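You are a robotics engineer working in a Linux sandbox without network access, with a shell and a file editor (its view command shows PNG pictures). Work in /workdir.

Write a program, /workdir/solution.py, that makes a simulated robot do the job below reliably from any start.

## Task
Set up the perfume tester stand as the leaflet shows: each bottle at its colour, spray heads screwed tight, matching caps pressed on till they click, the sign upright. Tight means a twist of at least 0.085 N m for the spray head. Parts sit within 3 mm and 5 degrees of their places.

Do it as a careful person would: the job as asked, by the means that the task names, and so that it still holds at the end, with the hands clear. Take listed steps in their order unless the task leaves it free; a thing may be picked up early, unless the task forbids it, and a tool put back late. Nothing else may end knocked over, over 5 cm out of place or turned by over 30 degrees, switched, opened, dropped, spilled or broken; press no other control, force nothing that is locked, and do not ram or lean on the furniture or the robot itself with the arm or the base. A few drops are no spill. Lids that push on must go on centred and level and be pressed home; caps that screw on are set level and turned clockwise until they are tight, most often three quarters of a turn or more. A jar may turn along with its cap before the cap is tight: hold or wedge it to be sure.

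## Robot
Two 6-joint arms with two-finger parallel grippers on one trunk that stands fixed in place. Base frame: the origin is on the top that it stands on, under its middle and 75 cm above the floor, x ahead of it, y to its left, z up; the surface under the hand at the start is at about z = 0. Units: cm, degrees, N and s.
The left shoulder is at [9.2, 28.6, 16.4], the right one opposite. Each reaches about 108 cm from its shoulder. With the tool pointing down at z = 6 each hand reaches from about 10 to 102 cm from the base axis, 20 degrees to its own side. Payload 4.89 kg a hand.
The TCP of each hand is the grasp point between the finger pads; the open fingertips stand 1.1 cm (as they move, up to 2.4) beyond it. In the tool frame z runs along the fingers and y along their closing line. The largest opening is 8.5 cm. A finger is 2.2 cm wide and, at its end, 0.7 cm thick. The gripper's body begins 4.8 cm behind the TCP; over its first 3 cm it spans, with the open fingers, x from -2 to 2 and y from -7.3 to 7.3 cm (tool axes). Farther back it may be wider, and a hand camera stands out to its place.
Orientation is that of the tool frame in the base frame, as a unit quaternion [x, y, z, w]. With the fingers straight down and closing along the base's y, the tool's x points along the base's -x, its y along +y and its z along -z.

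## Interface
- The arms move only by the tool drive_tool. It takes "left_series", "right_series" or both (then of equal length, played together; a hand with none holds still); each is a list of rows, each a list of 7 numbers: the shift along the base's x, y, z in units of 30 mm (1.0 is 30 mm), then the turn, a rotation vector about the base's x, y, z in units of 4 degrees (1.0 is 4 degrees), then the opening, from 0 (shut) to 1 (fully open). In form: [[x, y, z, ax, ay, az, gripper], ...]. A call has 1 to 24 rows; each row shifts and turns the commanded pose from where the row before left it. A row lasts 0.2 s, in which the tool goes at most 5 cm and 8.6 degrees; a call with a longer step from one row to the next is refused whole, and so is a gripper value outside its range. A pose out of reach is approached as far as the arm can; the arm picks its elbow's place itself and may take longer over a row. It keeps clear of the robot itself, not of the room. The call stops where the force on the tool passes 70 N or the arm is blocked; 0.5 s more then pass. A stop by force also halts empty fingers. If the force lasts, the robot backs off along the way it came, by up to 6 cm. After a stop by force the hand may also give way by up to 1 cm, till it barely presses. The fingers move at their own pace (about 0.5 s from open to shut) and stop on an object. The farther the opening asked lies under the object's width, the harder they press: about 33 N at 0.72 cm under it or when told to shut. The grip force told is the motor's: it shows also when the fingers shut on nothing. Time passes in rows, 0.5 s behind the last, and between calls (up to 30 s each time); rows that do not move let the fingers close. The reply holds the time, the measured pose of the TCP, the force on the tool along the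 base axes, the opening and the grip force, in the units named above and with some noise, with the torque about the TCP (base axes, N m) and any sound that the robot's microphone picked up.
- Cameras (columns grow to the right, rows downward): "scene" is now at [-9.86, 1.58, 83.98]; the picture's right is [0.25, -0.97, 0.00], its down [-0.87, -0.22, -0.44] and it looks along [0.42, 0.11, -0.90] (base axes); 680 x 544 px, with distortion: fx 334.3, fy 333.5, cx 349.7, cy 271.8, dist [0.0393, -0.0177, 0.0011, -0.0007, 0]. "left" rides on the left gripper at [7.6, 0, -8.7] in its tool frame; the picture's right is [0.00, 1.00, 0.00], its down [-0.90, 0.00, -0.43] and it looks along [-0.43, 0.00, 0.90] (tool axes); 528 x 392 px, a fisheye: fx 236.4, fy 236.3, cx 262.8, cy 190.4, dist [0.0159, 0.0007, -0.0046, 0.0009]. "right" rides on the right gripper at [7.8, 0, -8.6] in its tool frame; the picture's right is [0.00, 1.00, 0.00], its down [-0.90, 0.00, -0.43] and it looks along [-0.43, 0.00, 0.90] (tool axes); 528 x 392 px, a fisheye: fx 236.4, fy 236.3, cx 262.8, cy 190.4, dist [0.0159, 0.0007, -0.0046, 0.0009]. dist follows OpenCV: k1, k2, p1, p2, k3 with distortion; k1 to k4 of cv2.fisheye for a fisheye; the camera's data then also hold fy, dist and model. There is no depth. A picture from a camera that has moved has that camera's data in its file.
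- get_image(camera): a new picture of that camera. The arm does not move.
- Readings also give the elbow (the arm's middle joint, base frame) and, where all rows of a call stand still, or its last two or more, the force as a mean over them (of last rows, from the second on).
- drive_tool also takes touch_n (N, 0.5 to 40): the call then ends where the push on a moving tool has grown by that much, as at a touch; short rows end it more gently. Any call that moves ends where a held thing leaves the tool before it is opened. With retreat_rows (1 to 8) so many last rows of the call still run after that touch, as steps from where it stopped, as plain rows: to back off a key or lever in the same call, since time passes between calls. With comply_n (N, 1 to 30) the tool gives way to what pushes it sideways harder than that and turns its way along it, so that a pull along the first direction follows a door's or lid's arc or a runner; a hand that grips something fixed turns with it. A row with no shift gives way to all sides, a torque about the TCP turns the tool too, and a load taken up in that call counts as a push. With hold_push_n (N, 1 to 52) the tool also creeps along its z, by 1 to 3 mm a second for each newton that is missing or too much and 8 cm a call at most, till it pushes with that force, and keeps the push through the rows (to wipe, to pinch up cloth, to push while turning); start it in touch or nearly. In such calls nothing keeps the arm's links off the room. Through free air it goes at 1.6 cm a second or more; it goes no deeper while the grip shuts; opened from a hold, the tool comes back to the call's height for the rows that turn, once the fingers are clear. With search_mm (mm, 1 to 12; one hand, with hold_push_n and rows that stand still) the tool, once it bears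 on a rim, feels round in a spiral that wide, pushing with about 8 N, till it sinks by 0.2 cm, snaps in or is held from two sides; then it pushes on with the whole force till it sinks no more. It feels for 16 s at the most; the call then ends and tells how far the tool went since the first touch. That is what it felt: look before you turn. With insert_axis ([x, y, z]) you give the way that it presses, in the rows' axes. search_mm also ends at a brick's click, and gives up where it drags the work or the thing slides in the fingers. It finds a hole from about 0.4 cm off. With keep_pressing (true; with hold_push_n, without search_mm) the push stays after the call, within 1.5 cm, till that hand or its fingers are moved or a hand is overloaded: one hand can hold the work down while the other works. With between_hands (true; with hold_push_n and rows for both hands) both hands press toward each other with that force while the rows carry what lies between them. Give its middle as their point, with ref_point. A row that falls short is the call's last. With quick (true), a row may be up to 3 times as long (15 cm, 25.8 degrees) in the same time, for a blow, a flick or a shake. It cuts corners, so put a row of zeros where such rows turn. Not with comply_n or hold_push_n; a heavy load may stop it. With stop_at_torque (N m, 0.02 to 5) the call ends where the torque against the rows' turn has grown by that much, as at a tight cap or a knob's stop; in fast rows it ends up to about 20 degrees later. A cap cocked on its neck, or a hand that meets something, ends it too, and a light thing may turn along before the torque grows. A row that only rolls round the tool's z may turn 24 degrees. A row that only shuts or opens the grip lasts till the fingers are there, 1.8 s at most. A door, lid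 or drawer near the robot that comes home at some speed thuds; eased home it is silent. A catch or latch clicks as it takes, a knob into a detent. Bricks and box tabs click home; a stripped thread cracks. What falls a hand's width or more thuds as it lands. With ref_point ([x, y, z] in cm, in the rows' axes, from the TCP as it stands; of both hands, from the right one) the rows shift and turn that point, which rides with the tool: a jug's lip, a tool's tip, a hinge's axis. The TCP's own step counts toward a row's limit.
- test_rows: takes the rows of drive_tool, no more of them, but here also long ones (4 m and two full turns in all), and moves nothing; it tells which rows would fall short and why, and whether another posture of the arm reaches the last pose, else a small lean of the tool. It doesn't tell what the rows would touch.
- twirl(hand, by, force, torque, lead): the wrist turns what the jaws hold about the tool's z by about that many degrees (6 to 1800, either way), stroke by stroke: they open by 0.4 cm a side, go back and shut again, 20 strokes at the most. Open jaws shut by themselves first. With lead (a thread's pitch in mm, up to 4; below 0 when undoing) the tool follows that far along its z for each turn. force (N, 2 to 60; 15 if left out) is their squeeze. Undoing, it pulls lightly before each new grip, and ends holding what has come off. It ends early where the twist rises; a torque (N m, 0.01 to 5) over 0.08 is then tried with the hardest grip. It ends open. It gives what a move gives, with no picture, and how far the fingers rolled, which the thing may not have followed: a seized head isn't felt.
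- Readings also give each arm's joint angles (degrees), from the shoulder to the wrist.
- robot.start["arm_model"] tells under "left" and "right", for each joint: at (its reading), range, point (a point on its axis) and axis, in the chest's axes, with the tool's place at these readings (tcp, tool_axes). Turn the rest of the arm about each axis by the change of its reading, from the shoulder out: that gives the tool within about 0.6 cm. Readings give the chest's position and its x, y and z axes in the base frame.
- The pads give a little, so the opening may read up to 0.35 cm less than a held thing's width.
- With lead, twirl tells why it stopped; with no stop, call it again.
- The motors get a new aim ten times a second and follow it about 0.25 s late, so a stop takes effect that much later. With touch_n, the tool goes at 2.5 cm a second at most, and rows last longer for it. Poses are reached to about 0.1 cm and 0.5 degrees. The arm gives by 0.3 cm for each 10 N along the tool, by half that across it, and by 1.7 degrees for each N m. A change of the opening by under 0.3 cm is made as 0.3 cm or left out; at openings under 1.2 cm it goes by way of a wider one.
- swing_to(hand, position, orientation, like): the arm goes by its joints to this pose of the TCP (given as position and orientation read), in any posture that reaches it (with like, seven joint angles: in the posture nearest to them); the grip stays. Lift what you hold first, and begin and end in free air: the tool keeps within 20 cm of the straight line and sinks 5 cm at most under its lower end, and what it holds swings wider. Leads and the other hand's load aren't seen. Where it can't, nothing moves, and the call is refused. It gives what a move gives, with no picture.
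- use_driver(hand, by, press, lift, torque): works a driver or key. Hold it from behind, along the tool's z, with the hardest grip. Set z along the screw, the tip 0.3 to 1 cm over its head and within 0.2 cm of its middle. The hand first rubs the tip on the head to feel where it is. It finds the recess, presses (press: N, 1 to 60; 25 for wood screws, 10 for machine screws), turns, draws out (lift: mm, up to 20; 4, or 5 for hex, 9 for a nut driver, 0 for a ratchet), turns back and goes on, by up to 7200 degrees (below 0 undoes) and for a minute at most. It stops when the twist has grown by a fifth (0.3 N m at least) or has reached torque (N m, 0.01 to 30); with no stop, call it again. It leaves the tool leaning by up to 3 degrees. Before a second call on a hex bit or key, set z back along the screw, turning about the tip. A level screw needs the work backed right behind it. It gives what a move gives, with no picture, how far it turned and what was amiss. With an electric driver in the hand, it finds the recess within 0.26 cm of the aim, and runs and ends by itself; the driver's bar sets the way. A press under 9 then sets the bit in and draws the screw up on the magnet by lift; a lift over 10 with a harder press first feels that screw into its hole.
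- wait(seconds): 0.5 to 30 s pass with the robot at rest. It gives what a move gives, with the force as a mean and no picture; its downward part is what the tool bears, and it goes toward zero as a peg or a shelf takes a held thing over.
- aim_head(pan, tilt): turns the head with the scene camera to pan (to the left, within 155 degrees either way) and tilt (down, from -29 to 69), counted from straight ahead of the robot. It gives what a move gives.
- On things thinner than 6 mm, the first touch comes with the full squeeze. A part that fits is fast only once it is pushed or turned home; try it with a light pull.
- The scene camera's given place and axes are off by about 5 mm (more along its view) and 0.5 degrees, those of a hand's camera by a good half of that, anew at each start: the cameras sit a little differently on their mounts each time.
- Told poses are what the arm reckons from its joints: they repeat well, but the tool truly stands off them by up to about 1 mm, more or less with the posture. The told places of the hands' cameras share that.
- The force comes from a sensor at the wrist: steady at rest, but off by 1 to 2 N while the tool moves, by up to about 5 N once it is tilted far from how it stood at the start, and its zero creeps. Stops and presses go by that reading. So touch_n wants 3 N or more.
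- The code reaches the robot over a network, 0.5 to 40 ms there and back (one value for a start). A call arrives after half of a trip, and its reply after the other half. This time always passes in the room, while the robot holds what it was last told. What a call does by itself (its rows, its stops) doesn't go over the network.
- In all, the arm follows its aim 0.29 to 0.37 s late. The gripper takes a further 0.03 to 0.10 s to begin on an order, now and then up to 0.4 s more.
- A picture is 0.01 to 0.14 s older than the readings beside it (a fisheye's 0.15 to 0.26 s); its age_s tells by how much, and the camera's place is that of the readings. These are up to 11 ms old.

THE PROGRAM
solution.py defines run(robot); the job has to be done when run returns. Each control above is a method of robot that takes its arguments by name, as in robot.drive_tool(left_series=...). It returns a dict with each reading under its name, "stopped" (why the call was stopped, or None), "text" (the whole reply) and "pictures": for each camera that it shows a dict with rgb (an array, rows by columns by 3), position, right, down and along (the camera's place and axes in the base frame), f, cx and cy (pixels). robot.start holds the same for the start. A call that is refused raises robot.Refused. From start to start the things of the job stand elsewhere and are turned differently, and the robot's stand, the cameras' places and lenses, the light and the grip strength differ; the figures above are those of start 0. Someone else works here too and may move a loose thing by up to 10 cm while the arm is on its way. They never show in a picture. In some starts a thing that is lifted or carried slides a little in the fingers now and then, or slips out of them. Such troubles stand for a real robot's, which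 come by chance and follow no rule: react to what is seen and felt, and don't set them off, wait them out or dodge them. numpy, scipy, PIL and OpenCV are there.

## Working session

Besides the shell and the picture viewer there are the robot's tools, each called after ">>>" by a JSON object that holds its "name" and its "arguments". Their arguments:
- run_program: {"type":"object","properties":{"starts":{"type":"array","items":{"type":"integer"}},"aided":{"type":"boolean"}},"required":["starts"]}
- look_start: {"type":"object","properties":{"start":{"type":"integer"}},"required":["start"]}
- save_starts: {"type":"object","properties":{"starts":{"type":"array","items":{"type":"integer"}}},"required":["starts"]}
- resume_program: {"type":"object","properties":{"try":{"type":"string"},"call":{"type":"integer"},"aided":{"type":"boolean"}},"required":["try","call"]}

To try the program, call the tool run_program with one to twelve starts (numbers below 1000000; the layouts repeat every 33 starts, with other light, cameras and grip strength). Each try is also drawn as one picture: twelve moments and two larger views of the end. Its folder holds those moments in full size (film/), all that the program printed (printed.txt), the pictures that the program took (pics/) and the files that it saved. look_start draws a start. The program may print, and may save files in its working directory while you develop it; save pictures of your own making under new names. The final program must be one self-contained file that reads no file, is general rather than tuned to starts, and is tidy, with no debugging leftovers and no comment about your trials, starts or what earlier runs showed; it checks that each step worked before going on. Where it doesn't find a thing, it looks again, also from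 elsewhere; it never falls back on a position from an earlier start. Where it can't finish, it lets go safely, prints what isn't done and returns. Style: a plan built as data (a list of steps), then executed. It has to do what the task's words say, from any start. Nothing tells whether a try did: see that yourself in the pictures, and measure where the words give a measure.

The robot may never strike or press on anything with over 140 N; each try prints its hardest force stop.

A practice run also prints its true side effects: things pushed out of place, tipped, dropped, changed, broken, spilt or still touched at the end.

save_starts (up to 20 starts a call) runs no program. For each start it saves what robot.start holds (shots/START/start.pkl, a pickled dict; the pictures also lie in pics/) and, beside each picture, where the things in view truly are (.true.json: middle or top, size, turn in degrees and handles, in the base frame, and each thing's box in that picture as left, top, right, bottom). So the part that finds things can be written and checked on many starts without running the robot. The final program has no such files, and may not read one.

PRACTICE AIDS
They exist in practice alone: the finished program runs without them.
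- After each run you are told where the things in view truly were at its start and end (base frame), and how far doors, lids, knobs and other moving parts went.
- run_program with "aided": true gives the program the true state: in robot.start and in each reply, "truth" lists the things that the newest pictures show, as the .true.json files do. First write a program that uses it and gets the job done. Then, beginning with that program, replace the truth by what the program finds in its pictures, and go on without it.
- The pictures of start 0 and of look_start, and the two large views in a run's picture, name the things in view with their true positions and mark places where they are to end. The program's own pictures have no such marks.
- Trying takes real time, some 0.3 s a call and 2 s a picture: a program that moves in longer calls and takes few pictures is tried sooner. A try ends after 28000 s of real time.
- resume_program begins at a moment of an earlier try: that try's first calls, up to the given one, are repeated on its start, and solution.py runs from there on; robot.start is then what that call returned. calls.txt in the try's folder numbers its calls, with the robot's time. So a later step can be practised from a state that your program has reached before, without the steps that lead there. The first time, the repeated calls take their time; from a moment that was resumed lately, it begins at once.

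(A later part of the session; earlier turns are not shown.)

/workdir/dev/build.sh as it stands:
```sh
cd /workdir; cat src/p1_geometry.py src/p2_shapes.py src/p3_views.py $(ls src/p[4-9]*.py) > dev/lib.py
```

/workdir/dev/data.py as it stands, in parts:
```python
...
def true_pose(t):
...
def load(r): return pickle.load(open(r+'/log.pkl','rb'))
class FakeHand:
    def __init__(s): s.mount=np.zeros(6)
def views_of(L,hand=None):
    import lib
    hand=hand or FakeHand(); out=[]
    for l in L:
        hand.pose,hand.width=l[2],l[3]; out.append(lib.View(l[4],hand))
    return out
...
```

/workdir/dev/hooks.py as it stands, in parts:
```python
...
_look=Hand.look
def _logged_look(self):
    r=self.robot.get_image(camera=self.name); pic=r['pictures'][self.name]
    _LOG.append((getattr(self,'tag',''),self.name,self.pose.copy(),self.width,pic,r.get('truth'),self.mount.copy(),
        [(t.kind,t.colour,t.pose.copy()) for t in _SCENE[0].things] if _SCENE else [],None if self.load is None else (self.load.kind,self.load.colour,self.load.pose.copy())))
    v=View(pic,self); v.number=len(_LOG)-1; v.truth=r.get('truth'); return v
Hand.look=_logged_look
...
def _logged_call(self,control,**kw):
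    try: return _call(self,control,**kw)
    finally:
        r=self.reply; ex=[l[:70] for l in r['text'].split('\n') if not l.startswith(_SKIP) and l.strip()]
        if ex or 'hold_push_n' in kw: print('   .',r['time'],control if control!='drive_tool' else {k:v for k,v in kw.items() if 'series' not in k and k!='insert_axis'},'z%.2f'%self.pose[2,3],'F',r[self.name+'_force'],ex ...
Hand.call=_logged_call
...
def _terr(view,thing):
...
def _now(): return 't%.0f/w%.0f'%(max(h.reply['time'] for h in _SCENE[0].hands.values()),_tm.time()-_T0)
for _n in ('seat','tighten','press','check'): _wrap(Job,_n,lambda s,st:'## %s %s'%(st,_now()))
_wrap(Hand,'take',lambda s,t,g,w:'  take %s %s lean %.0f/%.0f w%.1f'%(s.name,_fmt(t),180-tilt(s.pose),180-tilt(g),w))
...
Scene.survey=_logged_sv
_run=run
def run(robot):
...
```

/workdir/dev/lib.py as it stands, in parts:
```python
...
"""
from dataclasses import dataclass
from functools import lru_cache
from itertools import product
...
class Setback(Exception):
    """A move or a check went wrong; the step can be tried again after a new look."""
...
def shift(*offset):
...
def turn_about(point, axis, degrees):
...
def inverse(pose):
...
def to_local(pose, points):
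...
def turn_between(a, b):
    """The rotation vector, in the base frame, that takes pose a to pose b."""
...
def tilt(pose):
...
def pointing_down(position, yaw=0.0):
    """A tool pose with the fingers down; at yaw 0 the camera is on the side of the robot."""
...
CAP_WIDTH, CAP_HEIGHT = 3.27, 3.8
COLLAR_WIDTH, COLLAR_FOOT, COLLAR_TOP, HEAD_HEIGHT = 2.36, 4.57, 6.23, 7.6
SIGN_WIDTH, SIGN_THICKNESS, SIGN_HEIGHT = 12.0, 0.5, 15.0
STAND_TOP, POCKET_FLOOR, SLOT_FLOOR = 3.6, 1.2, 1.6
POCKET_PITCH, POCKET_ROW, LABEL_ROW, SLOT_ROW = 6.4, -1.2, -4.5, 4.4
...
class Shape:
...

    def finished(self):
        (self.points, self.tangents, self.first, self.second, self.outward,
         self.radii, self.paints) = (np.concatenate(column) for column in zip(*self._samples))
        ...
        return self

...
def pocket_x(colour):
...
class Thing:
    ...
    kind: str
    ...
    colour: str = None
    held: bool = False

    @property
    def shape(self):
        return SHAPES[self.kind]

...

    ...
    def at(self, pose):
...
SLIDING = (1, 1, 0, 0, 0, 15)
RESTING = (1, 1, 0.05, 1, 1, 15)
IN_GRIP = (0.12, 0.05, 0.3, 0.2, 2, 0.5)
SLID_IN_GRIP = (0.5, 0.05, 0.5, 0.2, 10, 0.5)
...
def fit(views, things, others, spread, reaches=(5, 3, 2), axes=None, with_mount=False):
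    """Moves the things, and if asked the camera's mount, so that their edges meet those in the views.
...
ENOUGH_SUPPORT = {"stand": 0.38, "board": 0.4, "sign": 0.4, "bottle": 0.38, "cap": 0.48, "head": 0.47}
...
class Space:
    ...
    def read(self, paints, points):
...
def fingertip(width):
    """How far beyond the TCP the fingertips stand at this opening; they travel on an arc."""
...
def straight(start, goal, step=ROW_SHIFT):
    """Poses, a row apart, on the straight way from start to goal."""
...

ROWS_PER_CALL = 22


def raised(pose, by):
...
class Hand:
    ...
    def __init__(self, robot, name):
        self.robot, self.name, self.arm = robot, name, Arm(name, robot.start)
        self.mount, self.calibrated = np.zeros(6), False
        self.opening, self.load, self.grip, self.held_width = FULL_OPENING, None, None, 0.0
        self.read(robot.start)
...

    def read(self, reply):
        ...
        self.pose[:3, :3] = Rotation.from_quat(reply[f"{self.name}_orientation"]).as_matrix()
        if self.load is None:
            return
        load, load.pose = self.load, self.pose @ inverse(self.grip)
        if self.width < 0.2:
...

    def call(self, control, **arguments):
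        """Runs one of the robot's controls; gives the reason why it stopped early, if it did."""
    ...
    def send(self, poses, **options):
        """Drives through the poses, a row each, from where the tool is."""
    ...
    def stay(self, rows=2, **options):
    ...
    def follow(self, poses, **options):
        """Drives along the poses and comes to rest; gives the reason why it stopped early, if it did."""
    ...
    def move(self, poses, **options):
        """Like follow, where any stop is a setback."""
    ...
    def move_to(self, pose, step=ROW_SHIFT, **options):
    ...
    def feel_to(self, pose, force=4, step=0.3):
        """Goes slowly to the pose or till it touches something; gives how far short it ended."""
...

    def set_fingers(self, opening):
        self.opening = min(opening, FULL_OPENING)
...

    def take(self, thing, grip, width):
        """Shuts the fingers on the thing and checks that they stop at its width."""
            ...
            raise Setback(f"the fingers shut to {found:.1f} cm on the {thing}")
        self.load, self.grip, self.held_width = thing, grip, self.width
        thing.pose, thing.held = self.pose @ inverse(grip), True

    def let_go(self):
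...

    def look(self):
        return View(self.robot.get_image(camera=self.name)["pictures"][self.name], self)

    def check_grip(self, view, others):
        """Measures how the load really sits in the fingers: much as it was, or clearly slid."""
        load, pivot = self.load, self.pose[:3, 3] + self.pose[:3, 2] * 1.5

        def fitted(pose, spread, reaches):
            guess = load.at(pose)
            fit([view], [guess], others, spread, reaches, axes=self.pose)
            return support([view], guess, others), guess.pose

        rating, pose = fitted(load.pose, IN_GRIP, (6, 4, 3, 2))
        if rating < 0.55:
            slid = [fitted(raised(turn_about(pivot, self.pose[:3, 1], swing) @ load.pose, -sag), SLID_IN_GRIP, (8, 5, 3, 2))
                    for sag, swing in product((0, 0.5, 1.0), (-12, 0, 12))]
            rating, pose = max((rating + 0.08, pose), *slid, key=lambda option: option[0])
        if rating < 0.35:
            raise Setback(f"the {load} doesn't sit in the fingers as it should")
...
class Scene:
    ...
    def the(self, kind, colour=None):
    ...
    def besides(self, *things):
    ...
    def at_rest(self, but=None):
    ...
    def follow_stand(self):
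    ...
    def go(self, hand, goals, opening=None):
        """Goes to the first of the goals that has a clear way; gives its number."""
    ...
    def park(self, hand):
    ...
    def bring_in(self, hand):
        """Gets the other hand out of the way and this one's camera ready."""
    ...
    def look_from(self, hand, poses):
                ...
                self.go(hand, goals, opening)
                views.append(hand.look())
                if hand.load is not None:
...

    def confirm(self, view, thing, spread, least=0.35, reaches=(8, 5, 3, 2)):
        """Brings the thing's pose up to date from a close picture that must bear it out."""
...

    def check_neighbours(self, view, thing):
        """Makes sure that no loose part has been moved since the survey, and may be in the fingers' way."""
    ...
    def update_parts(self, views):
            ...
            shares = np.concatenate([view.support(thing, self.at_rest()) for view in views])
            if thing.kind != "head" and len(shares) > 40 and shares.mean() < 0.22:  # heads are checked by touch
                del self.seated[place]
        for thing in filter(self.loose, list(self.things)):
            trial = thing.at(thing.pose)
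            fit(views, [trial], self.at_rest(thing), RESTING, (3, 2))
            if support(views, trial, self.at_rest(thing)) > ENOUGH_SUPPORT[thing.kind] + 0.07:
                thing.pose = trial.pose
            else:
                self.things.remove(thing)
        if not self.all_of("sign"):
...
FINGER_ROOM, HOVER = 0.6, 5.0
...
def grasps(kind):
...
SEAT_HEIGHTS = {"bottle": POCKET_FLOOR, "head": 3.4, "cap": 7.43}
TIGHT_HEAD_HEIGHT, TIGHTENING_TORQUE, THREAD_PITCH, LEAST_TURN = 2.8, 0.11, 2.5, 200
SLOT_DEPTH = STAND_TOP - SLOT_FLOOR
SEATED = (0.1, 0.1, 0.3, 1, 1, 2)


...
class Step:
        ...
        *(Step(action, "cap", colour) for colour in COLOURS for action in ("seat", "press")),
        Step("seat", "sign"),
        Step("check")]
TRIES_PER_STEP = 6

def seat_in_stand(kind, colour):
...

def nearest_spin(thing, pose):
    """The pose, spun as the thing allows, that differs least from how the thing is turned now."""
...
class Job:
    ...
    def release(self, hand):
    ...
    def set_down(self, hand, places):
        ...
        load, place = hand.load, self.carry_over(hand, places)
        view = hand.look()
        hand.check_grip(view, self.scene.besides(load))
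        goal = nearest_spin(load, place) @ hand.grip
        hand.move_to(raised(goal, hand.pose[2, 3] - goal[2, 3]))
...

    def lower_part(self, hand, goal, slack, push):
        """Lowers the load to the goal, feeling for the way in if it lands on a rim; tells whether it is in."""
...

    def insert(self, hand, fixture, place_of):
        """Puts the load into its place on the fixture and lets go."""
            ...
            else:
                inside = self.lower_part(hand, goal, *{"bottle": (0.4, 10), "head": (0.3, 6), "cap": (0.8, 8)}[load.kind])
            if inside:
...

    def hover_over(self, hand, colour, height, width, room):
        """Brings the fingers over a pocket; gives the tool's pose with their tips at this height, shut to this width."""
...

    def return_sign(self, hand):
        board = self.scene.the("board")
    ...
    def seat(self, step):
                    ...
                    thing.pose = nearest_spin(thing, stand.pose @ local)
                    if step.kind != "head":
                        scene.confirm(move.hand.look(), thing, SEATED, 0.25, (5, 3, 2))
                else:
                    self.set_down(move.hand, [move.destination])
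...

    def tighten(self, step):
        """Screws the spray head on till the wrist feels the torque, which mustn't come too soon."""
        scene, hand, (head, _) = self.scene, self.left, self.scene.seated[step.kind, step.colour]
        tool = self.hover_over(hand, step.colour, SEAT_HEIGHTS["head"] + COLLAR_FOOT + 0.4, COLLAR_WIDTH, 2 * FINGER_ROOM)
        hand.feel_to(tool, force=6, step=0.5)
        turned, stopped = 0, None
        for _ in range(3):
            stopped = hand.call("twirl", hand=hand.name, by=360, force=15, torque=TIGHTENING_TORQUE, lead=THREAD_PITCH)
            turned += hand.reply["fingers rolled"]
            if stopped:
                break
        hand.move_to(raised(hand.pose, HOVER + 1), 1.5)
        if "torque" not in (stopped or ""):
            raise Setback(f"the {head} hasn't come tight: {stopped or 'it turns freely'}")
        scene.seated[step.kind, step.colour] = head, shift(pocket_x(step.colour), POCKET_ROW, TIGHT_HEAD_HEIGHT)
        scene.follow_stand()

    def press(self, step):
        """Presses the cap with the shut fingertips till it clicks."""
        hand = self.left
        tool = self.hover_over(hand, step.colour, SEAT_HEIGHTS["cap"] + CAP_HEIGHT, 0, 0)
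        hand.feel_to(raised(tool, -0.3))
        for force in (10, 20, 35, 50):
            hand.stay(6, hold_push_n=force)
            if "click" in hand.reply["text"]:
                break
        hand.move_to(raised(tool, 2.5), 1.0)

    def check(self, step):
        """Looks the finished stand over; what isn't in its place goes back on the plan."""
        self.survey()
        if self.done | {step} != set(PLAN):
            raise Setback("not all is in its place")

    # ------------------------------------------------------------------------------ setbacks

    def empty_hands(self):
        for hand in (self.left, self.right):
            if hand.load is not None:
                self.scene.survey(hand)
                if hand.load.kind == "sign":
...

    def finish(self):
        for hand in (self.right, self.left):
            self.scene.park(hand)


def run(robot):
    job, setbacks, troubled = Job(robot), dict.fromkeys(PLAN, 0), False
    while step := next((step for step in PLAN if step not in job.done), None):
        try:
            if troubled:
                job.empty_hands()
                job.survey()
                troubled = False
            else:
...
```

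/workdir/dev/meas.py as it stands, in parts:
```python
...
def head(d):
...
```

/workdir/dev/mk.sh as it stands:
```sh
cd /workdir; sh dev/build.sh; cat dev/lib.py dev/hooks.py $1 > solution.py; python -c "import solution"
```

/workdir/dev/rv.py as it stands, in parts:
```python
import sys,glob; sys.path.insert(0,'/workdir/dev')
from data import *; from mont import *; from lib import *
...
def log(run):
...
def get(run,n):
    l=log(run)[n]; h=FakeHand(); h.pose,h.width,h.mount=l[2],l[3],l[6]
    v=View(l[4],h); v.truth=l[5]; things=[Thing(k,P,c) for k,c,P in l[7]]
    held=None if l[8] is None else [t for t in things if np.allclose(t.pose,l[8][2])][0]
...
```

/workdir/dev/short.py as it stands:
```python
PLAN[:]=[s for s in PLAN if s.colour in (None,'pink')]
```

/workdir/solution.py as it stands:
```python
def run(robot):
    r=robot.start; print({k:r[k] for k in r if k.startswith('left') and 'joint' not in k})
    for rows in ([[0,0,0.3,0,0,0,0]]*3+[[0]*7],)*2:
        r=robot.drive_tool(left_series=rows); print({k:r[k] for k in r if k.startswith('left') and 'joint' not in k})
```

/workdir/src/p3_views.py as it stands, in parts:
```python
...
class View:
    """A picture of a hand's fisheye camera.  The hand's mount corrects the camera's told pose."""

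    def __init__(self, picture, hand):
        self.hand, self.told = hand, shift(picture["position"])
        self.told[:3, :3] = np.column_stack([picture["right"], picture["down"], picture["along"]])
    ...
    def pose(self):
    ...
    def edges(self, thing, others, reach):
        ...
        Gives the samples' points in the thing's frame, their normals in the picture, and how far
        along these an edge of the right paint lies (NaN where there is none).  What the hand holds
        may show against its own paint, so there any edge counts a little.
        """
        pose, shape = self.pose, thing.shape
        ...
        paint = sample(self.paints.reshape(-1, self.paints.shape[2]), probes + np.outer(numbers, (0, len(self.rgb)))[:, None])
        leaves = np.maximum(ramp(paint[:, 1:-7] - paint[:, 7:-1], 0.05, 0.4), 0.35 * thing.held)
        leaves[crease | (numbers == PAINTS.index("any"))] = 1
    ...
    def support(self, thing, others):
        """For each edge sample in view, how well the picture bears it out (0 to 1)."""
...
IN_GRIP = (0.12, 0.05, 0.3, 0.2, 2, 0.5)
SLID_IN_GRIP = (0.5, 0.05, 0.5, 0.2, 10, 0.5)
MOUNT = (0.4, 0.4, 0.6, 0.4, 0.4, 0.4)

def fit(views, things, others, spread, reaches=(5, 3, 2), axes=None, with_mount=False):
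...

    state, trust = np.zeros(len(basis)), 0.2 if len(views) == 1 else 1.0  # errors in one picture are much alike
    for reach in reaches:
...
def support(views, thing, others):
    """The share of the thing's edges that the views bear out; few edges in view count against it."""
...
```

```bash
cd /workdir && cat > dev/ed.py <<'EOF'
def sub(path, old, new, count=1):
    path='/workdir/'+path; s=open(path).read(); assert old in s, (path, old); open(path,'w').write(s.replace(old,new,count))
def between(path, a, b, new):
    path='/workdir/'+path; s=open(path).read(); i=s.index(a); j=s.index(b,i+1) if b else len(s); open(path,'w').write(s[:i]+new+s[j:])
P1,P2,P3,P4,P5,P6,P7,P8,P9=['src/'+n+'.py' for n in 'p1_geometry p2_shapes p3_views p4_finding p5_arm p6_hand p7_scene p8_planner p9_job'.split()]
EOF
cd dev && python - <<'EOF'
from ed import *
sub(P3,'''    def __init__(self, picture, hand):
        self.hand, self.told = hand, shift(picture["position"])''','''    def __init__(self, picture, hand, close):
        self.hand, self.close, self.told = hand, close, shift(picture["position"])''')
sub(P3,'''(NaN where there is none).  What the hand holds
        may show against its own paint, so there any edge counts a little.
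''','''(NaN where there is none).  From close by, any
        edge counts a little for a load, which may show against its own paint, and for a shiny head.
''')
sub(P3,'0.35 * thing.held','0.35 * (self.close and (thing.held or thing.kind == "head"))')
sub(P3,'0.2 if len(views) == 1 else 1.0  # errors in one picture are much alike','0.2 if views[0].close else 1.0  # errors in one picture are much alike')
sub(P3,'SLID_IN_GRIP = (0.5, 0.05, 0.5, 0.2, 10, 0.5)','SLID_IN_GRIP = (0.5, 0.05, 0.5, 0.2, 10, 0.5)\nEDGE_ON = (0, 0.05, 0, 0.4, 0, 0.5)')
sub(P6,'''    def look(self):
        return View(self.robot.get_image(camera=self.name)["pictures"][self.name], self)''','''    def look(self, close=True):
        return View(self.robot.get_image(camera=self.name)["pictures"][self.name], self, close)''')
sub(P6,'''        rating, pose = fitted(load.pose, IN_GRIP, (6, 4, 3, 2))
        if rating < 0.55:''','''        rating, pose = fitted(load.pose, EDGE_ON if load.kind == "sign" else IN_GRIP, (6, 4, 3, 2))
        if rating < 0.55 and load.kind != "sign":''')
sub(P6,'''    def set_fingers(self, opening):''','''    def push(self, force, rows=6, **options):
        """Pushes straight down, then eases off; gives the height that the tool got to."""
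        self.stay(rows, hold_push_n=force, insert_axis=[0, 0, -1], **options)
        reached = self.pose
        self.send(raised(reached, GIVE * max(self.reply[f"{self.name}_force"][2], 0))[None])
        return reached[2, 3]

    def set_fingers(self, opening):''')
sub(P6,'ROWS_PER_CALL = 22','ROWS_PER_CALL = 22\nGIVE = 0.045  # cm that the arm yields for each newton')
sub(P6,'''        if self.load is None:
            return
''','''        self.heard_click |= any(sound in str(reply.get("heard")) for sound in ("click", "snap"))
        if self.load is None:
            return
''')
sub(P6,'''        self.mount, self.calibrated = np.zeros(6), False
''','''        self.mount, self.calibrated, self.heard_click = np.zeros(6), False, False
''')
sub(P6,'''        self.load, self.grip, self.held_width = thing, grip, self.width
''','''        self.load, self.grip, self.held_width, self.heard_click = thing, grip, self.width, False
''')
sub(P7,'views.append(hand.look())','views.append(hand.look(close=False))')
between(P9,'    def lower_part','    def insert','''    def lower_part(self, hand, goal, slack, force):
        """Lowers the load to the goal, feeling for the way in if it lands on a rim; tells whether it is in."""
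        hand.feel_to(raised(goal, -0.1), force)
        return hand.pose[2, 3] < goal[2, 3] + slack or hand.push(force, 3, search_mm=3) < goal[2, 3] + slack

    def lower_sign(self, hand, goal, depth):
        """Slips one corner of the sign into the slot, then the rest; tells whether it is in.

        The camera sees the sign edge on, so it is first squared up on the rim, which also tells its height.
        """
        seat, corner = goal @ inverse(hand.grip), np.array([SIGN_WIDTH / 2, 0, 0])

        def tool(inward, across, sunk, slant):
            return seat @ shift(-inward, across, depth - sunk) @ turn_about(corner, Y, slant) @ hand.grip

        on_rim = tool(0, 0.72, 0, 0)
        hand.move_to(raised(on_rim, hand.pose[2, 3] - on_rim[2, 3]))
        hand.feel_to(raised(on_rim, -0.5))
        hand.grip = raised(hand.grip, hand.push(12) - on_rim[2, 3])
        hand.move(np.array([tool(0, 0.72, -0.6, 0), tool(0.35, 0, -0.6, 4), tool(0.35, 0, -0.2, 4)]))
        sways = zip(np.linspace(-0.1, 0.3, 15), np.resize((0, 0.12, 0.12, 0, -0.12, -0.12), 15))
        corner_in = [tool(0.35, across, sunk, 4) for sunk, across in sways] + [tool(inward, 0, 0.6, 4) for inward in (0.35, 0.1, -0.15)]
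        hand.follow(np.array(corner_in), touch_n=10)
        hand.follow(np.array([tool(-0.1, 0, 0.6, slant) for slant in (3, 2, 1, 0)]), touch_n=8)
        return hand.feel_to(tool(0, 0, depth + 0.1, 0), force=8, step=0.2) < 0.4

''')
sub(P9,'{"bottle": (0.4, 10), "head": (0.3, 6), "cap": (0.8, 8)}','{"bottle": (0.4, 6), "head": (0.3, 5), "cap": (0.6, 12)}')
sub(P9,'''                    if step.kind != "head":
                        scene.confirm(move.hand.look(), thing, SEATED, 0.25, (5, 3, 2))
''','')
sub(P9,'SEATED = (0.1, 0.1, 0.3, 1, 1, 2)\n','')
between(P9,'        hand.feel_to(raised(tool, -0.3))','    def check','''        hand.feel_to(raised(tool, -0.3))
        for force in (15, 28, 40, 52):
            hand.push(force)
            if hand.heard_click:
                break
        hand.move_to(raised(tool, HOVER), 1.5)
        if not hand.heard_click:
            raise Setback("the cap hasn't clicked")

''')
sub('dev/rv.py','View(l[4],h)','View(l[4],h,True)')
sub('dev/data.py','lib.View(l[4],hand)','lib.View(l[4],hand,False)')
sub('dev/hooks.py','def _logged_look(self):','def _logged_look(self,close=True):')
sub('dev/hooks.py','View(pic,self)','View(pic,self,close)')
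sub('dev/hooks.py',"ex=[l[:70] for l in r['text'].split('\\n') if not l.startswith(_SKIP) and l.strip()]","ex=[l.replace('the force on the tool changed by as much as','touch').replace('stopped in ','').replace(' hand)',')').replace('tool went since the first touch','went')[:60] for l in r['text'].split('\\n') if not l.startswith(_SKIP) and l.strip()]+([r['heard']] if 'heard' in r else [])")
sub('dev/hooks.py',"'F',r[self.name+'_force'],ex)","'F',r[self.name+'_force'],*ex)")
EOF
cd .. && sh dev/mk.sh dev/short.py; grep -n "View(" dev/*.py | grep -v "^dev/lib\|^dev/base" | cut -c1-120
```

```text
dev/data.py:36:        hand.pose,hand.width=l[2],l[3]; out.append(lib.View(l[4],hand,False))
dev/hooks.py:14:    v=View(pic,self,close); v.number=len(_LOG)-1; v.truth=r.get('truth'); return v
dev/rv.py:10:    v=View(l[4],h,True); v.truth=l[5]; things=[Thing(k,P,c) for k,c,P in l[7]]
```

>>> {"name": "run_program", "arguments": {"starts": [3,4,1], "aided": true}}

```text
start 3: the program ran to its end; ended at 367 s after 166 calls; force stops 0; side effects: none; picture: runs/016_start3/film.png
truly, at the start (base frame, cm): tester stand middle [29.3, -9.6, 1.8], turned -55.0 degrees; pink rose tester middle [28.0, 20.4, 4.6], turned -90.0 degrees; yellow lemon tester middle [28.0, 34.8, 4.6], turned -90.0 degrees; blue ocean tester middle [28.0, 13.2, 4.6], turned -90.0 degrees; green mint tester middle [30.0, 28.8, 4.6], turned 28.0 degrees; scent sign middle [40.5, 31.0, 8.3], turned -90.0 degrees; spray head middle [34.5, 41.2, 1.1], turned -37.0 degrees; pink tester cap middle [21.3, 27.6, 2.7], turned -90.0 degrees; spray head middle [34.8, 27.6, 5.0], turned -90.0 degrees; yellow tester cap middle [21.3, 13.2, 2.7], turned -90.0 degrees; spray head middle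 [37.7, 18.3, 2.0], turned 169.0 degrees; blue tester cap middle [25.3, 40.1, 1.9], turned -107.0 degrees; spray head middle [38.2, 13.5, 2.0], turned 169.0 degrees; green tester cap middle [20.2, 21.8, 2.7], turned 162.0 degrees; tester stand leaflet middle [56.0, 15.0, 13.3], turned -90.0 degrees; tester parts board middle [30.5, 24.0, 2.9], turned -90.0 degrees
truly, at the end (base frame, cm): tester stand middle [29.3, -9.6, 1.8], turned -55.0 degrees; pink rose tester middle [22.9, -2.4, 5.0], turned -144.0 degrees; yellow lemon tester middle [28.0, 34.8, 4.6], turned -90.0 degrees; blue ocean tester middle [28.0, 13.2, 4.6], turned -90.0 degrees; green mint tester middle [30.0, 28.8, 4.6], turned 28.0 degrees; scent sign middle [32.9, -7.0, 9.1], turned -55.0 degrees; spray head middle [34.5, 41.2, 1.1], turned -38.0 degrees; pink tester cap middle [22.9, -2.4, 9.3], turned -104.0 degrees; yellow tester cap middle [21.3, 13.2, 2.7], turned -90.0 degrees; spray head middle [37.7, 18.3, 2.0], turned 169.0 degrees; blue tester cap middle [25.3, 40.1, 1.9], turned -107.0 degrees; spray head middle [38.2, 13.5, 2.0], turned 169.0 degrees; green tester cap middle [20.2, 21.8, 2.7], turned 162.0 degrees; tester stand leaflet middle [56.0, 15.0, 13.3], turned -90.0 degrees; folded sweatshirt middle [87.4, 28.6, 13.8], turned -101.0 degrees
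truly, parts that move: perfume bottle trigger turns from 0 (shut) to 16 (open) degrees: -0 at the start, -0 to -0 on the way, -0 at the end
check: not all is in its place
The tester stand is set up.
END t367/w545

start 4: the program ran to its end; ended at 323 s after 124 calls; force stops 0; side effects: none; picture: runs/016_start4/film.png
truly, at the start (base frame, cm): tester stand middle [28.5, -9.3, 1.8], turned -29.0 degrees; pink rose tester middle [28.0, 20.4, 4.6], turned -90.0 degrees; yellow lemon tester middle [28.7, 38.2, 4.6], turned 153.0 degrees; blue ocean tester middle [28.0, 13.2, 4.6], turned -90.0 degrees; green mint tester middle [26.3, 30.0, 4.6], turned 79.0 degrees; scent sign middle [40.5, 31.0, 8.3], turned -90.0 degrees; spray head middle [37.1, 39.5, 1.2], turned -108.0 degrees; pink tester cap middle [21.3, 27.6, 2.7], turned -90.0 degrees; spray head middle [34.8, 27.6, 5.0], turned -90.0 degrees; yellow tester cap middle [18.6, 6.9, 1.9], turned 72.0 degrees; spray head middle [38.0, 21.2, 2.0], turned 20.0 degrees; blue tester cap middle [21.3, 34.8, 2.7], turned -90.0 degrees; spray head middle [37.7, 9.4, 2.0], turned 103.0 degrees; green tester cap middle [21.3, 20.4, 2.7], turned -90.0 degrees; tester stand leaflet middle [55.3, 14.8, 13.3], turned -92.0 degrees; tester parts board middle [30.5, 24.0, 2.9], turned -90.0 degrees
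truly, at the end (base frame, cm): tester stand middle [28.5, -9.3, 1.8], turned -29.0 degrees; pink rose tester middle [19.6, -5.7, 5.0], turned -119.0 degrees; yellow lemon tester middle [28.7, 38.2, 4.6], turned 153.0 degrees; blue ocean tester middle [28.0, 13.2, 4.6], turned -90.0 degrees; green mint tester middle [26.3, 30.0, 4.6], turned 79.0 degrees; scent sign middle [30.8, -5.2, 9.1], turned -29.0 degrees; spray head middle [37.1, 39.5, 1.2], turned -108.0 degrees; pink tester cap middle [19.6, -5.7, 9.3], turned -6.0 degrees; yellow tester cap middle [18.6, 6.9, 1.9], turned 72.0 degrees; spray head middle [38.0, 21.1, 2.0], turned 20.0 degrees; blue tester cap middle [21.3, 34.8, 2.7], turned -90.0 degrees; spray head middle [37.7, 9.4, 2.0], turned 103.0 degrees; green tester cap middle [21.3, 20.4, 2.7], turned -90.0 degrees; tester stand leaflet middle [55.3, 14.8, 13.3], turned -92.0 degrees; folded sweatshirt middle [87.4, 28.6, 13.8], turned -101.0 degrees
The tester stand is set up.
END t323/w481

start 1: the program ran to its end; ended at 327 s after 137 calls; force stops 0; side effects: none; picture: runs/016_start1/film.png
truly, at the start (base frame, cm): tester stand middle [29.1, -10.3, 1.8], turned -105.0 degrees; pink rose tester middle [28.0, 20.4, 4.6], turned -90.0 degrees; yellow lemon tester middle [29.2, 44.1, 1.8], turned -87.0 degrees; blue ocean tester middle [31.4, 12.3, 4.6], turned 12.0 degrees; green mint tester middle [29.4, 26.0, 4.6], turned 65.0 degrees; scent sign middle [40.6, 31.0, 8.3], turned -90.0 degrees; spray head middle [34.0, 38.4, 4.8], turned -101.0 degrees; pink tester cap middle [21.5, 26.4, 2.7], turned 81.0 degrees; spray head middle [34.8, 27.6, 5.0], turned -90.0 degrees; yellow tester cap middle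 [20.2, 6.1, 1.6], turned -171.0 degrees; spray head middle [34.8, 20.4, 5.0], turned -90.0 degrees; blue tester cap middle [22.8, 38.4, 2.7], turned -180.0 degrees; spray head middle [37.3, 10.8, 2.0], turned 147.0 degrees; green tester cap middle [19.8, 19.2, 2.7], turned 57.0 degrees; perfume bottle trigger middle [66.2, -13.8, 2.9], turned to -0.0 degrees (shut 0.0, open 16.0); perfume spray bottle middle [62.9, -20.7, 2.9], turned 173.0 degrees
truly, at the end (base frame, cm): tester stand middle [29.1, -10.3, 1.8], turned -105.0 degrees; pink rose tester middle [30.4, -0.7, 5.0], turned -15.0 degrees; yellow lemon tester middle [29.2, 44.1, 1.8], turned -87.0 degrees; blue ocean tester middle [31.4, 12.3, 4.6], turned 12.0 degrees; green mint tester middle [29.4, 26.0, 4.6], turned 65.0 degrees; scent sign middle [33.4, -11.4, 9.1], turned -105.0 degrees; spray head middle [34.0, 38.4, 4.8], turned -101.0 degrees; pink tester cap middle [30.4, -0.7, 9.3], turned 29.0 degrees; spray head middle [34.8, 27.6, 5.0], turned -90.0 degrees; yellow tester cap middle [20.2, 6.1, 1.6], turned -171.0 degrees; blue tester cap middle [22.8, 38.4, 2.7], turned -180.0 degrees; spray head middle [37.3, 10.8, 2.0], turned 147.0 degrees; green tester cap middle [22.8, 13.5, 2.7], turned 60.0 degrees; tester stand leaflet middle [55.3, 16.0, 13.3], turned -89.0 degrees; folded sweatshirt middle [87.4, 28.6, 13.8], turned -101.0 degrees
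truly, parts that move: perfume bottle trigger turns from 0 (shut) to 16 (open) degrees: -0 at the start, -0 to -0 on the way, -0 at the end
seat the pink cap: the green cap isn't where it was
The tester stand is set up.
END t327/w490
```

```bash
cd /workdir && sed -n '/seat the pink cap/,$p' runs/016_start3/trace.txt | cut -c1-150; for s in 4 1; do echo == $s;  sed -n '/seat the sign/,$p' runs/016_start$s/trace.txt | cut -c1-150; done; grep -h "v1[0-9].*head" runs/016_*/trace.txt | cut -c1-120
```

```text
## seat the pink cap t198/w306
   v15 pink cap d [0.03 0.06 0.  ] 0.0 s0.64 err [-0.04  0.03  0.  ]
  take left pink cap(21.26,27.63,2.70|0) lean 15/15 w3.3
   v16 grip pink cap d [ 0.03 -0.01 -0.04] [ 0.  -0.1  0. ] s0.57 err [-0.03  0.05  0.01]
   v16 stand d [ 0.03 -0.04  0.  ] 0.0 s0.80 err [-0.07  0.06  0.  ]
  let go pink cap(22.80,-2.32,9.48|0)
## press the pink cap t225/w347
   v17 stand d [-0.02  0.01  0.  ] 0.1 s0.88 err [-0.09  0.08  0.  ]
   . 232.7 {'touch_n': 4} z13.73 F [0.2, -0.1, 0.5] row 19 (left): touch was asked; the commanded pose now lies 
   . 234.6 {'hold_push_n': 15} z13.59 F [-1.7, 3.4, 15.8] heard: snap snap
## seat the sign t237/w363
   v18 sign d [-0.02  0.01  0.  ] 0.2 s0.74 err [-0.07  0.02 -0.04]
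  take left sign(40.43,31.02,8.26|4) lean 4/0 w0.5
   v19 grip sign d [-0.   -0.01  0.  ] [-0. -0.  0.] s0.57 err [-0.   -0.06 -0.07]
   v19 stand d [0.01 0.   0.  ] 0.2 s0.87 err [-0.07  0.08  0.  ]
   . 257.8 {'touch_n': 4} z17.97 F [0.1, -0.2, 0.9] row 8 (left): touch was asked; the commanded pose now lies o
   . 259.7 {'hold_push_n': 12} z17.96 F [-2.1, 2.8, 13.2]
  let go sign(32.84,-7.08,9.15|0)
## check t274/w419
## surveyed t293/w442 v 27 missing [] sign 1 seated 3
check: not all is in its place
## surveyed t310/w464 v 34 missing [] sign 1 seated 3
## seat the sign t310/w464
   v34 sign d [ 0.07 -0.01  0.  ] 0.2 s0.51 err [-0.06 -0.05 -0.01]
  take left sign(32.64,-7.25,9.09|2) lean 2/0 w0.5
   v35 grip sign d [-0.   -0.01  0.  ] [-0.1 -0.   0. ] s0.65 err [-0.05  0.05 -0.02]
   v35 stand d [ 0.02 -0.    0.  ] 0.1 s0.88 err [-0.07  0.05  0.  ]
   . 329.7 {'touch_n': 4} z17.97 F [-1.0, 0.0, 1.2] row 8 (left): touch was asked; the commanded pose now lies o
   . 331.6 {'hold_push_n': 12} z17.97 F [-2.8, 2.3, 11.5]
  let go sign(32.84,-7.06,9.12|0)
## check t346/w520
## surveyed t364/w542 v 43 missing [] sign 1 seated 4
The tester stand is set up.
END t367/w545
== 4
## seat the sign t250/w379
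   v18 sign d [-0.14  0.08  0.  ] 0.0 s0.70 err [ 0.02 -0.06 -0.05]
  take left sign(40.52,30.94,8.25|4) lean 4/0 w0.5
   v19 grip sign d [ 0.    0.03 -0.  ] [ 0.3 -0.  -0. ] s0.65 err [ 0.02 -0.1  -0.03]
   v19 stand d [-0.01  0.01  0.  ] 0.1 s0.90 err [ 0.05 -0.19  0.  ]
   . 280.6 {'touch_n': 4} z17.94 F [-0.3, -0.1, 0.8] row 9 (left): touch was asked; the commanded pose now lies o
   . 282.4 {'hold_push_n': 12} z17.93 F [-2.2, 1.4, 11.3]
  let go sign(30.79,-5.74,9.22|0)
## check t297/w449
## surveyed t319/w477 v 27 missing [] sign 1 seated 4
The tester stand is set up.
END t323/w481
== 1
## seat the sign t266/w403
   v26 sign d [-0.03  0.03  0.  ] 0.2 s0.71 err [ 0.05  0.02 -0.03]
  take left sign(40.65,31.02,8.27|3) lean 3/0 w0.5
   v27 grip sign d [ 0.   -0.03  0.  ] [-0.2  0.   0. ] s0.56 err [0.03 0.02 0.23]
   v27 stand d [0.01 0.   0.  ] 0.0 s0.88 err [0.08 0.02 0.  ]
   . 288.7 {'touch_n': 4} z18.29 F [-0.1, -0.9, 0.5] row 8 (left): touch was asked; the commanded pose now lies o
   . 290.6 {'hold_push_n': 12} z18.26 F [-0.7, 1.0, 12.0]
  let go sign(33.39,-11.46,9.13|0)
## check t305/w463
## surveyed t324/w487 v 35 missing [] sign 1 seated 4
The tester stand is set up.
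END t327/w490
   v12 spray head d [ 0.04 -0.01  0.  ] 0.1 s0.71 err [ 0.12 -0.03  0.03]
   v13 grip spray head d [0.03 0.04 0.07] [ 0.   0.2 -0. ] s0.54 err [ 0.14 -0.04  0.05]
   v12 spray head d [-0.04 -0.01  0.  ] 0.1 s0.60 err [-0.08  0.04  0.03]
   v13 grip spray head d [ 0.03 -0.02  0.05] [-0.   0.2  0. ] s0.67 err [-0.05  0.05  0.01]
   v12 spray head d [-0.03  0.03  0.  ] 0.1 s0.64 err [ 0.13 -0.11  0.03]
   v13 grip spray head d [-0.01  0.01 -0.05] [-0.  -0.3  0. ] s0.73 err [ 0.02 -0.14  0.08]
```

```bash
cd /workdir && cat > dev/tmp.py <<'EOF'
from rv import *
for run,ns in (('016_start3',(26,42)),('016_start4',(26,)),('016_start1',(34,))):
    for n in ns:
        tr={}
        for l in log(run)[n-6:n+1]:
            for t in l[5] or []: tr[t['name']]=t
        s=tr['scent sign']; S=true_pose(tr['tester stand'])
        print(run,n,s['centre'],s['tilt'],s['yaw'],tr['tester stand']['centre'],tr['tester stand']['yaw'],to_local(S,np.array(s['centre']))-(0,4.4,9.1), [to_local(S,np.array(tr[k]['centre']))-(-9.6,-1.2,z) for k,z in (('pink rose tester',5.0),('pink tester cap',9.33))])
        V=[get(run,k)[0] for k in range(n-6,n+1)]; T=get(run,n)[1]
        for v in V: v.close=False
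        sg=[t for t in T if t.kind=='sign'][0]; print('  nominal share',np.concatenate([v.support(sg,T) for v in V]).mean().round(2))
EOF
python dev/tmp.py
```

```text
016_start3 26 [32.7, -7.2, 9.1] 2 -55.0 [29.3, -9.6, 1.8] -55.0 [-0.02 -0.24  0.  ] [array([0.03, 0.09, 0.  ]), array([ 0.03,  0.09, -0.03])]
  nominal share 0.19
016_start3 42 [32.9, -7.0, 9.1] 0 -55.0 [29.3, -9.6, 1.8] -55.0 [-0.06  0.04  0.  ] [array([0.03, 0.09, 0.  ]), array([ 0.03,  0.09, -0.03])]
  nominal share 0.62
016_start4 26 [30.8, -5.2, 9.1] 2 -29.0 [28.5, -9.3, 1.8] -29.0 [0.02 0.3  0.  ] [array([0.07, 0.03, 0.  ]), array([ 0.07,  0.03, -0.03])]
  nominal share 0.31
016_start1 34 [33.4, -11.4, 9.1] 0 -105.0 [29.1, -10.3, 1.8] -105.0 [-0.05  0.04  0.  ] [array([-0.01, -0.03,  0.  ]), array([-0.01, -0.03, -0.03])]
  nominal share 0.73
```

```bash
cd /workdir/dev && python - <<'EOF'
from ed import *
sub(P1,'from dataclasses import dataclass\n','from contextlib import suppress\nfrom dataclasses import dataclass\n')
sub(P2,'''    held: bool = False
''','''    held: bool = False
    clicked: bool = False
    screwed: float = 0.0
''')
sub(P3,'thing.kind == "head"))','thing.kind in ("head", "sign")))')
sub(P3,'''From close by, any
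        edge counts a little for a load, which may show against its own paint, and for a shiny head.''','''From close by, any
        edge counts a little for a load, a shiny head or the sign, which may all show against their own paint.''')
sub(P6,'''        self.heard_click |= any(sound in str(reply.get("heard")) for sound in ("click", "snap"))
''','''        if self.touched and any(sound in str(reply.get("heard")) for sound in ("click", "snap")):
            self.touched.clicked = True
''')
sub(P6,'self.mount, self.calibrated, self.heard_click = np.zeros(6), False, False','self.mount, self.calibrated, self.touched = np.zeros(6), False, None')
sub(P6,'self.load, self.grip, self.held_width, self.heard_click = thing, grip, self.width, False','self.load, self.touched, self.grip, self.held_width = thing, thing, grip, self.width')
sub(P7,'''            if thing.kind != "head" and len(shares) > 40 and shares.mean() < 0.22:  # heads are checked by touch
''','''            felt = thing.kind == "head" or thing.clicked
            if not felt and len(shares) > 40 and shares.mean() < 0.22:
''')
sub(P9,'''        Step("seat", "sign"),
''','''        Step("seat", "sign"),
        Step("straighten", "sign"),
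''')
sub(P9,'''        view = hand.look()
        hand.check_grip(view, self.scene.besides(load))
        goal = nearest_spin''','''        with suppress(Setback):
            hand.check_grip(hand.look(), self.scene.besides(load))
        goal = nearest_spin''')
between(P9,'    def hover_over','    def return_sign','''    def hover_over(self, hand, tools, opening):
        """Goes over the nearest of the tool poses, given in the stand's frame, and checks where the stand is.

        Gives that pose in the base frame, and the picture.
        """
        scene, stand = self.scene, self.scene.the("stand")
        scene.bring_in(hand)
        tools = sorted(tools, key=lambda tool: np.linalg.norm(turn_between(hand.pose, stand.pose @ tool)))
        tool = tools[scene.go(hand, [raised(stand.pose @ tool, HOVER) for tool in tools], opening)]
        view = hand.look()
        scene.confirm(view, stand, SLIDING)
        scene.follow_stand()
        hand.move_to(raised(stand.pose @ tool, HOVER))
        return stand.pose @ tool, view

''')
sub(P9,'''def nearest_spin(''','''def over_pocket(colour, height, width):
    """Tool poses in the stand's frame that have the fingertips, shut to this width, at this height over a pocket."""
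    return [pointing_down((pocket_x(colour), POCKET_ROW, height + fingertip(width)), yaw) for yaw in range(0, 360, 30)]


def nearest_spin(''')
between(P9,'    def tighten','    def check','''    def tighten(self, step):
        """Screws the spray head on till the wrist feels the torque, which mustn't come too soon."""
        scene, hand, place = self.scene, self.left, (step.kind, step.colour)
        head, tools = scene.seated[place][0], over_pocket(step.colour, SEAT_HEIGHTS["head"] + COLLAR_FOOT + 0.4, COLLAR_WIDTH)
        hand.feel_to(self.hover_over(hand, tools, COLLAR_WIDTH + 2 * FINGER_ROOM)[0], force=6, step=0.5)
        del scene.seated[place]
        hand.take(head, inverse(head.pose) @ hand.pose, COLLAR_WIDTH)
        hand.let_go()
        stopped = None
        while not stopped and head.screwed < MOST_TURN:
            stopped = hand.call("twirl", hand=hand.name, by=360, force=15, torque=TIGHTENING_TORQUE, lead=THREAD_PITCH)
            head.screwed += hand.reply["fingers rolled"]
        if "torque" in (stopped or "") and head.screwed > LEAST_TURN:
            scene.seated[place] = head, shift(pocket_x(step.colour), POCKET_ROW, TIGHT_HEAD_HEIGHT)
            scene.follow_stand()
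            return hand.move_to(raised(hand.pose, HOVER + 1), 1.5)
        hand.call("twirl", hand=hand.name, by=-head.screwed - 90, lead=-THREAD_PITCH)
        hand.take(head, inverse(head.pose) @ hand.pose, COLLAR_WIDTH)
        head.screwed = 0
        hand.move_to(raised(hand.pose, HOVER + 2), 1.0)
        raise Setback(f"the {head} hasn't gone onto its thread")

    def press(self, step):
        """Presses the cap with the shut fingertips till it clicks."""
        hand, (cap, _) = self.left, self.scene.seated[step.kind, step.colour]
        tool, _ = self.hover_over(hand, over_pocket(step.colour, SEAT_HEIGHTS["cap"] + CAP_HEIGHT, 0), 0)
        hand.touched = cap
        hand.feel_to(raised(tool, -0.3))
        for force in (15, 28, 40, 52):
            if not cap.clicked:
                hand.push(force)
        hand.move_to(raised(tool, HOVER), 1.5)
        if not cap.clicked:
            raise Setback(f"the {cap} hasn't clicked")

    def straighten(self, step):
        """The slot lets the sign lean a little either way; shutting the fingers on it stands it straight."""
        scene, hand, place = self.scene, self.left, (step.kind, step.colour)
        sign, stand, upright = scene.seated[place][0], scene.the("stand"), seat_in_stand(*place)
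        leans = [upright @ turn_about(Z * SLOT_DEPTH / 2, X, lean) for lean in (0, -SLOT_PLAY, SLOT_PLAY)]
        for tries_left in (3, 2, 1, 0):
            tool, view = self.hover_over(hand, [upright @ grasp.pose for grasp in grasps("sign")[:2]], 3.0)
            ratings = [likelihood([view], sign.at(stand.pose @ lean), scene.besides(sign)) for lean in leans]
            scene.seated[place] = sign, leans[np.argmax(ratings)]
            if np.argmax(ratings) == 0 or not tries_left:
                return scene.follow_stand()
            hand.feel_to(tool, step=0.5)
            hand.take(sign, inverse(stand.pose @ upright) @ tool, SIGN_THICKNESS)
            self.release(hand)

''')
sub(P9,'likelihood([view], sign.at(stand.pose @ lean), scene.besides(sign))','rated_fit([view], sign.at(stand.pose @ lean), scene.besides(sign), IN_SLOT, (4, 2))[0]')
sub(P9,'THREAD_PITCH, LEAST_TURN = 2.8, 0.11, 2.5, 200','THREAD_PITCH = 2.8, 0.11, 2.5\nLEAST_TURN, MOST_TURN = 300, 1400')
sub(P9,'SLOT_DEPTH = STAND_TOP - SLOT_FLOOR','SLOT_DEPTH, SLOT_PLAY = STAND_TOP - SLOT_FLOOR, 2.3')
sub(P3,'MOUNT = (','IN_SLOT = (0.03, 0.03, 0, 0.2, 0.2, 0.2)\nMOUNT = (')
s=open('/workdir/'+P3).read().rstrip('\n')
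open('/workdir/'+P3,'w').write(s+'''


def rated_fit(views, guess, others, spread, reaches, axes=None):
    """Fits the guess; gives its support and its pose."""
    fit(views, [guess], others, spread, reaches, axes)
    return support(views, guess, others), guess.pose


''')
between(P6,'    def check_grip',None,'''    def check_grip(self, view, others):
        """Measures how the load really sits in the fingers: much as it was, or clearly slid."""
        load, pivot, edge_on = self.load, self.pose[:3, 3] + self.pose[:3, 2] * 1.5, self.load.kind == "sign"
        rating, pose = rated_fit([view], load.at(load.pose), others, EDGE_ON if edge_on else IN_GRIP, (6, 4, 3, 2), self.pose)
        if rating < 0.55 and not edge_on:
            guesses = [load.at(raised(turn_about(pivot, self.pose[:3, 1], swing) @ load.pose, -sag))
                       for sag, swing in product((0, 0.5, 1.0), (-12, 0, 12))]
            slid = [rated_fit([view], guess, others, SLID_IN_GRIP, (8, 5, 3, 2), self.pose) for guess in guesses]
            rating, pose = max((rating + 0.08, pose), *slid, key=lambda option: option[0])
        if rating < 0.35:
            raise Setback(f"the {load} doesn't sit in the fingers as it should")
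        load.pose, self.grip = pose, inverse(pose) @ self.pose


''')
between(P7,'    def confirm','    def check_neighbours','''    def confirm(self, view, thing, spread):
        """Brings the thing's pose up to date from a close picture that must bear it out."""
        rating, pose = rated_fit([view], thing.at(thing.pose), self.besides(thing), spread, (8, 5, 3, 2))
        if rating < 0.35:
            raise Setback(f"the {thing} isn't where it was")
        thing.pose = pose

''')
sub(P7,'''            trial = thing.at(thing.pose)
            fit(views, [trial], self.at_rest(thing), RESTING, (3, 2))
            if support(views, trial, self.at_rest(thing)) > ENOUGH_SUPPORT[thing.kind] + 0.07:
                thing.pose = trial.pose
            else:
''','''            rating, thing.pose = rated_fit(views, thing.at(thing.pose), self.at_rest(thing), RESTING, (3, 2))
            if rating < ENOUGH_SUPPORT[thing.kind] + 0.07:
''')
between(P9,'    def finish','def run','''    def finish(self):
        """Puts down what is still held, right where it is if need be, and takes both hands away."""
        with suppress(Setback):
            self.empty_hands()
        for hand in (self.right, self.left):
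            with suppress(Setback):
                if hand.load is not None:
                    hand.feel_to(raised(hand.pose, 2 - hand.pose[2, 3]))
                    self.release(hand)
                self.scene.park(hand)


''')
sub('dev/hooks.py',"('seat','tighten','press','check')","('seat','tighten','press','straighten','check')")
sub('dev/hooks.py','_run=run','''_rf=rated_fit
def rated_fit(views,guess,others,spread,*a):
    r=_rf(views,guess,others,spread,*a)
    if spread is IN_SLOT: print('   v%d lean %.1f s%.2f'%(views[0].number,tilt(r[1]),r[0]),_terr(views[0],guess))
    return r
_run=run''')
EOF
cd .. && sh dev/mk.sh
```

```text
(no output)
```

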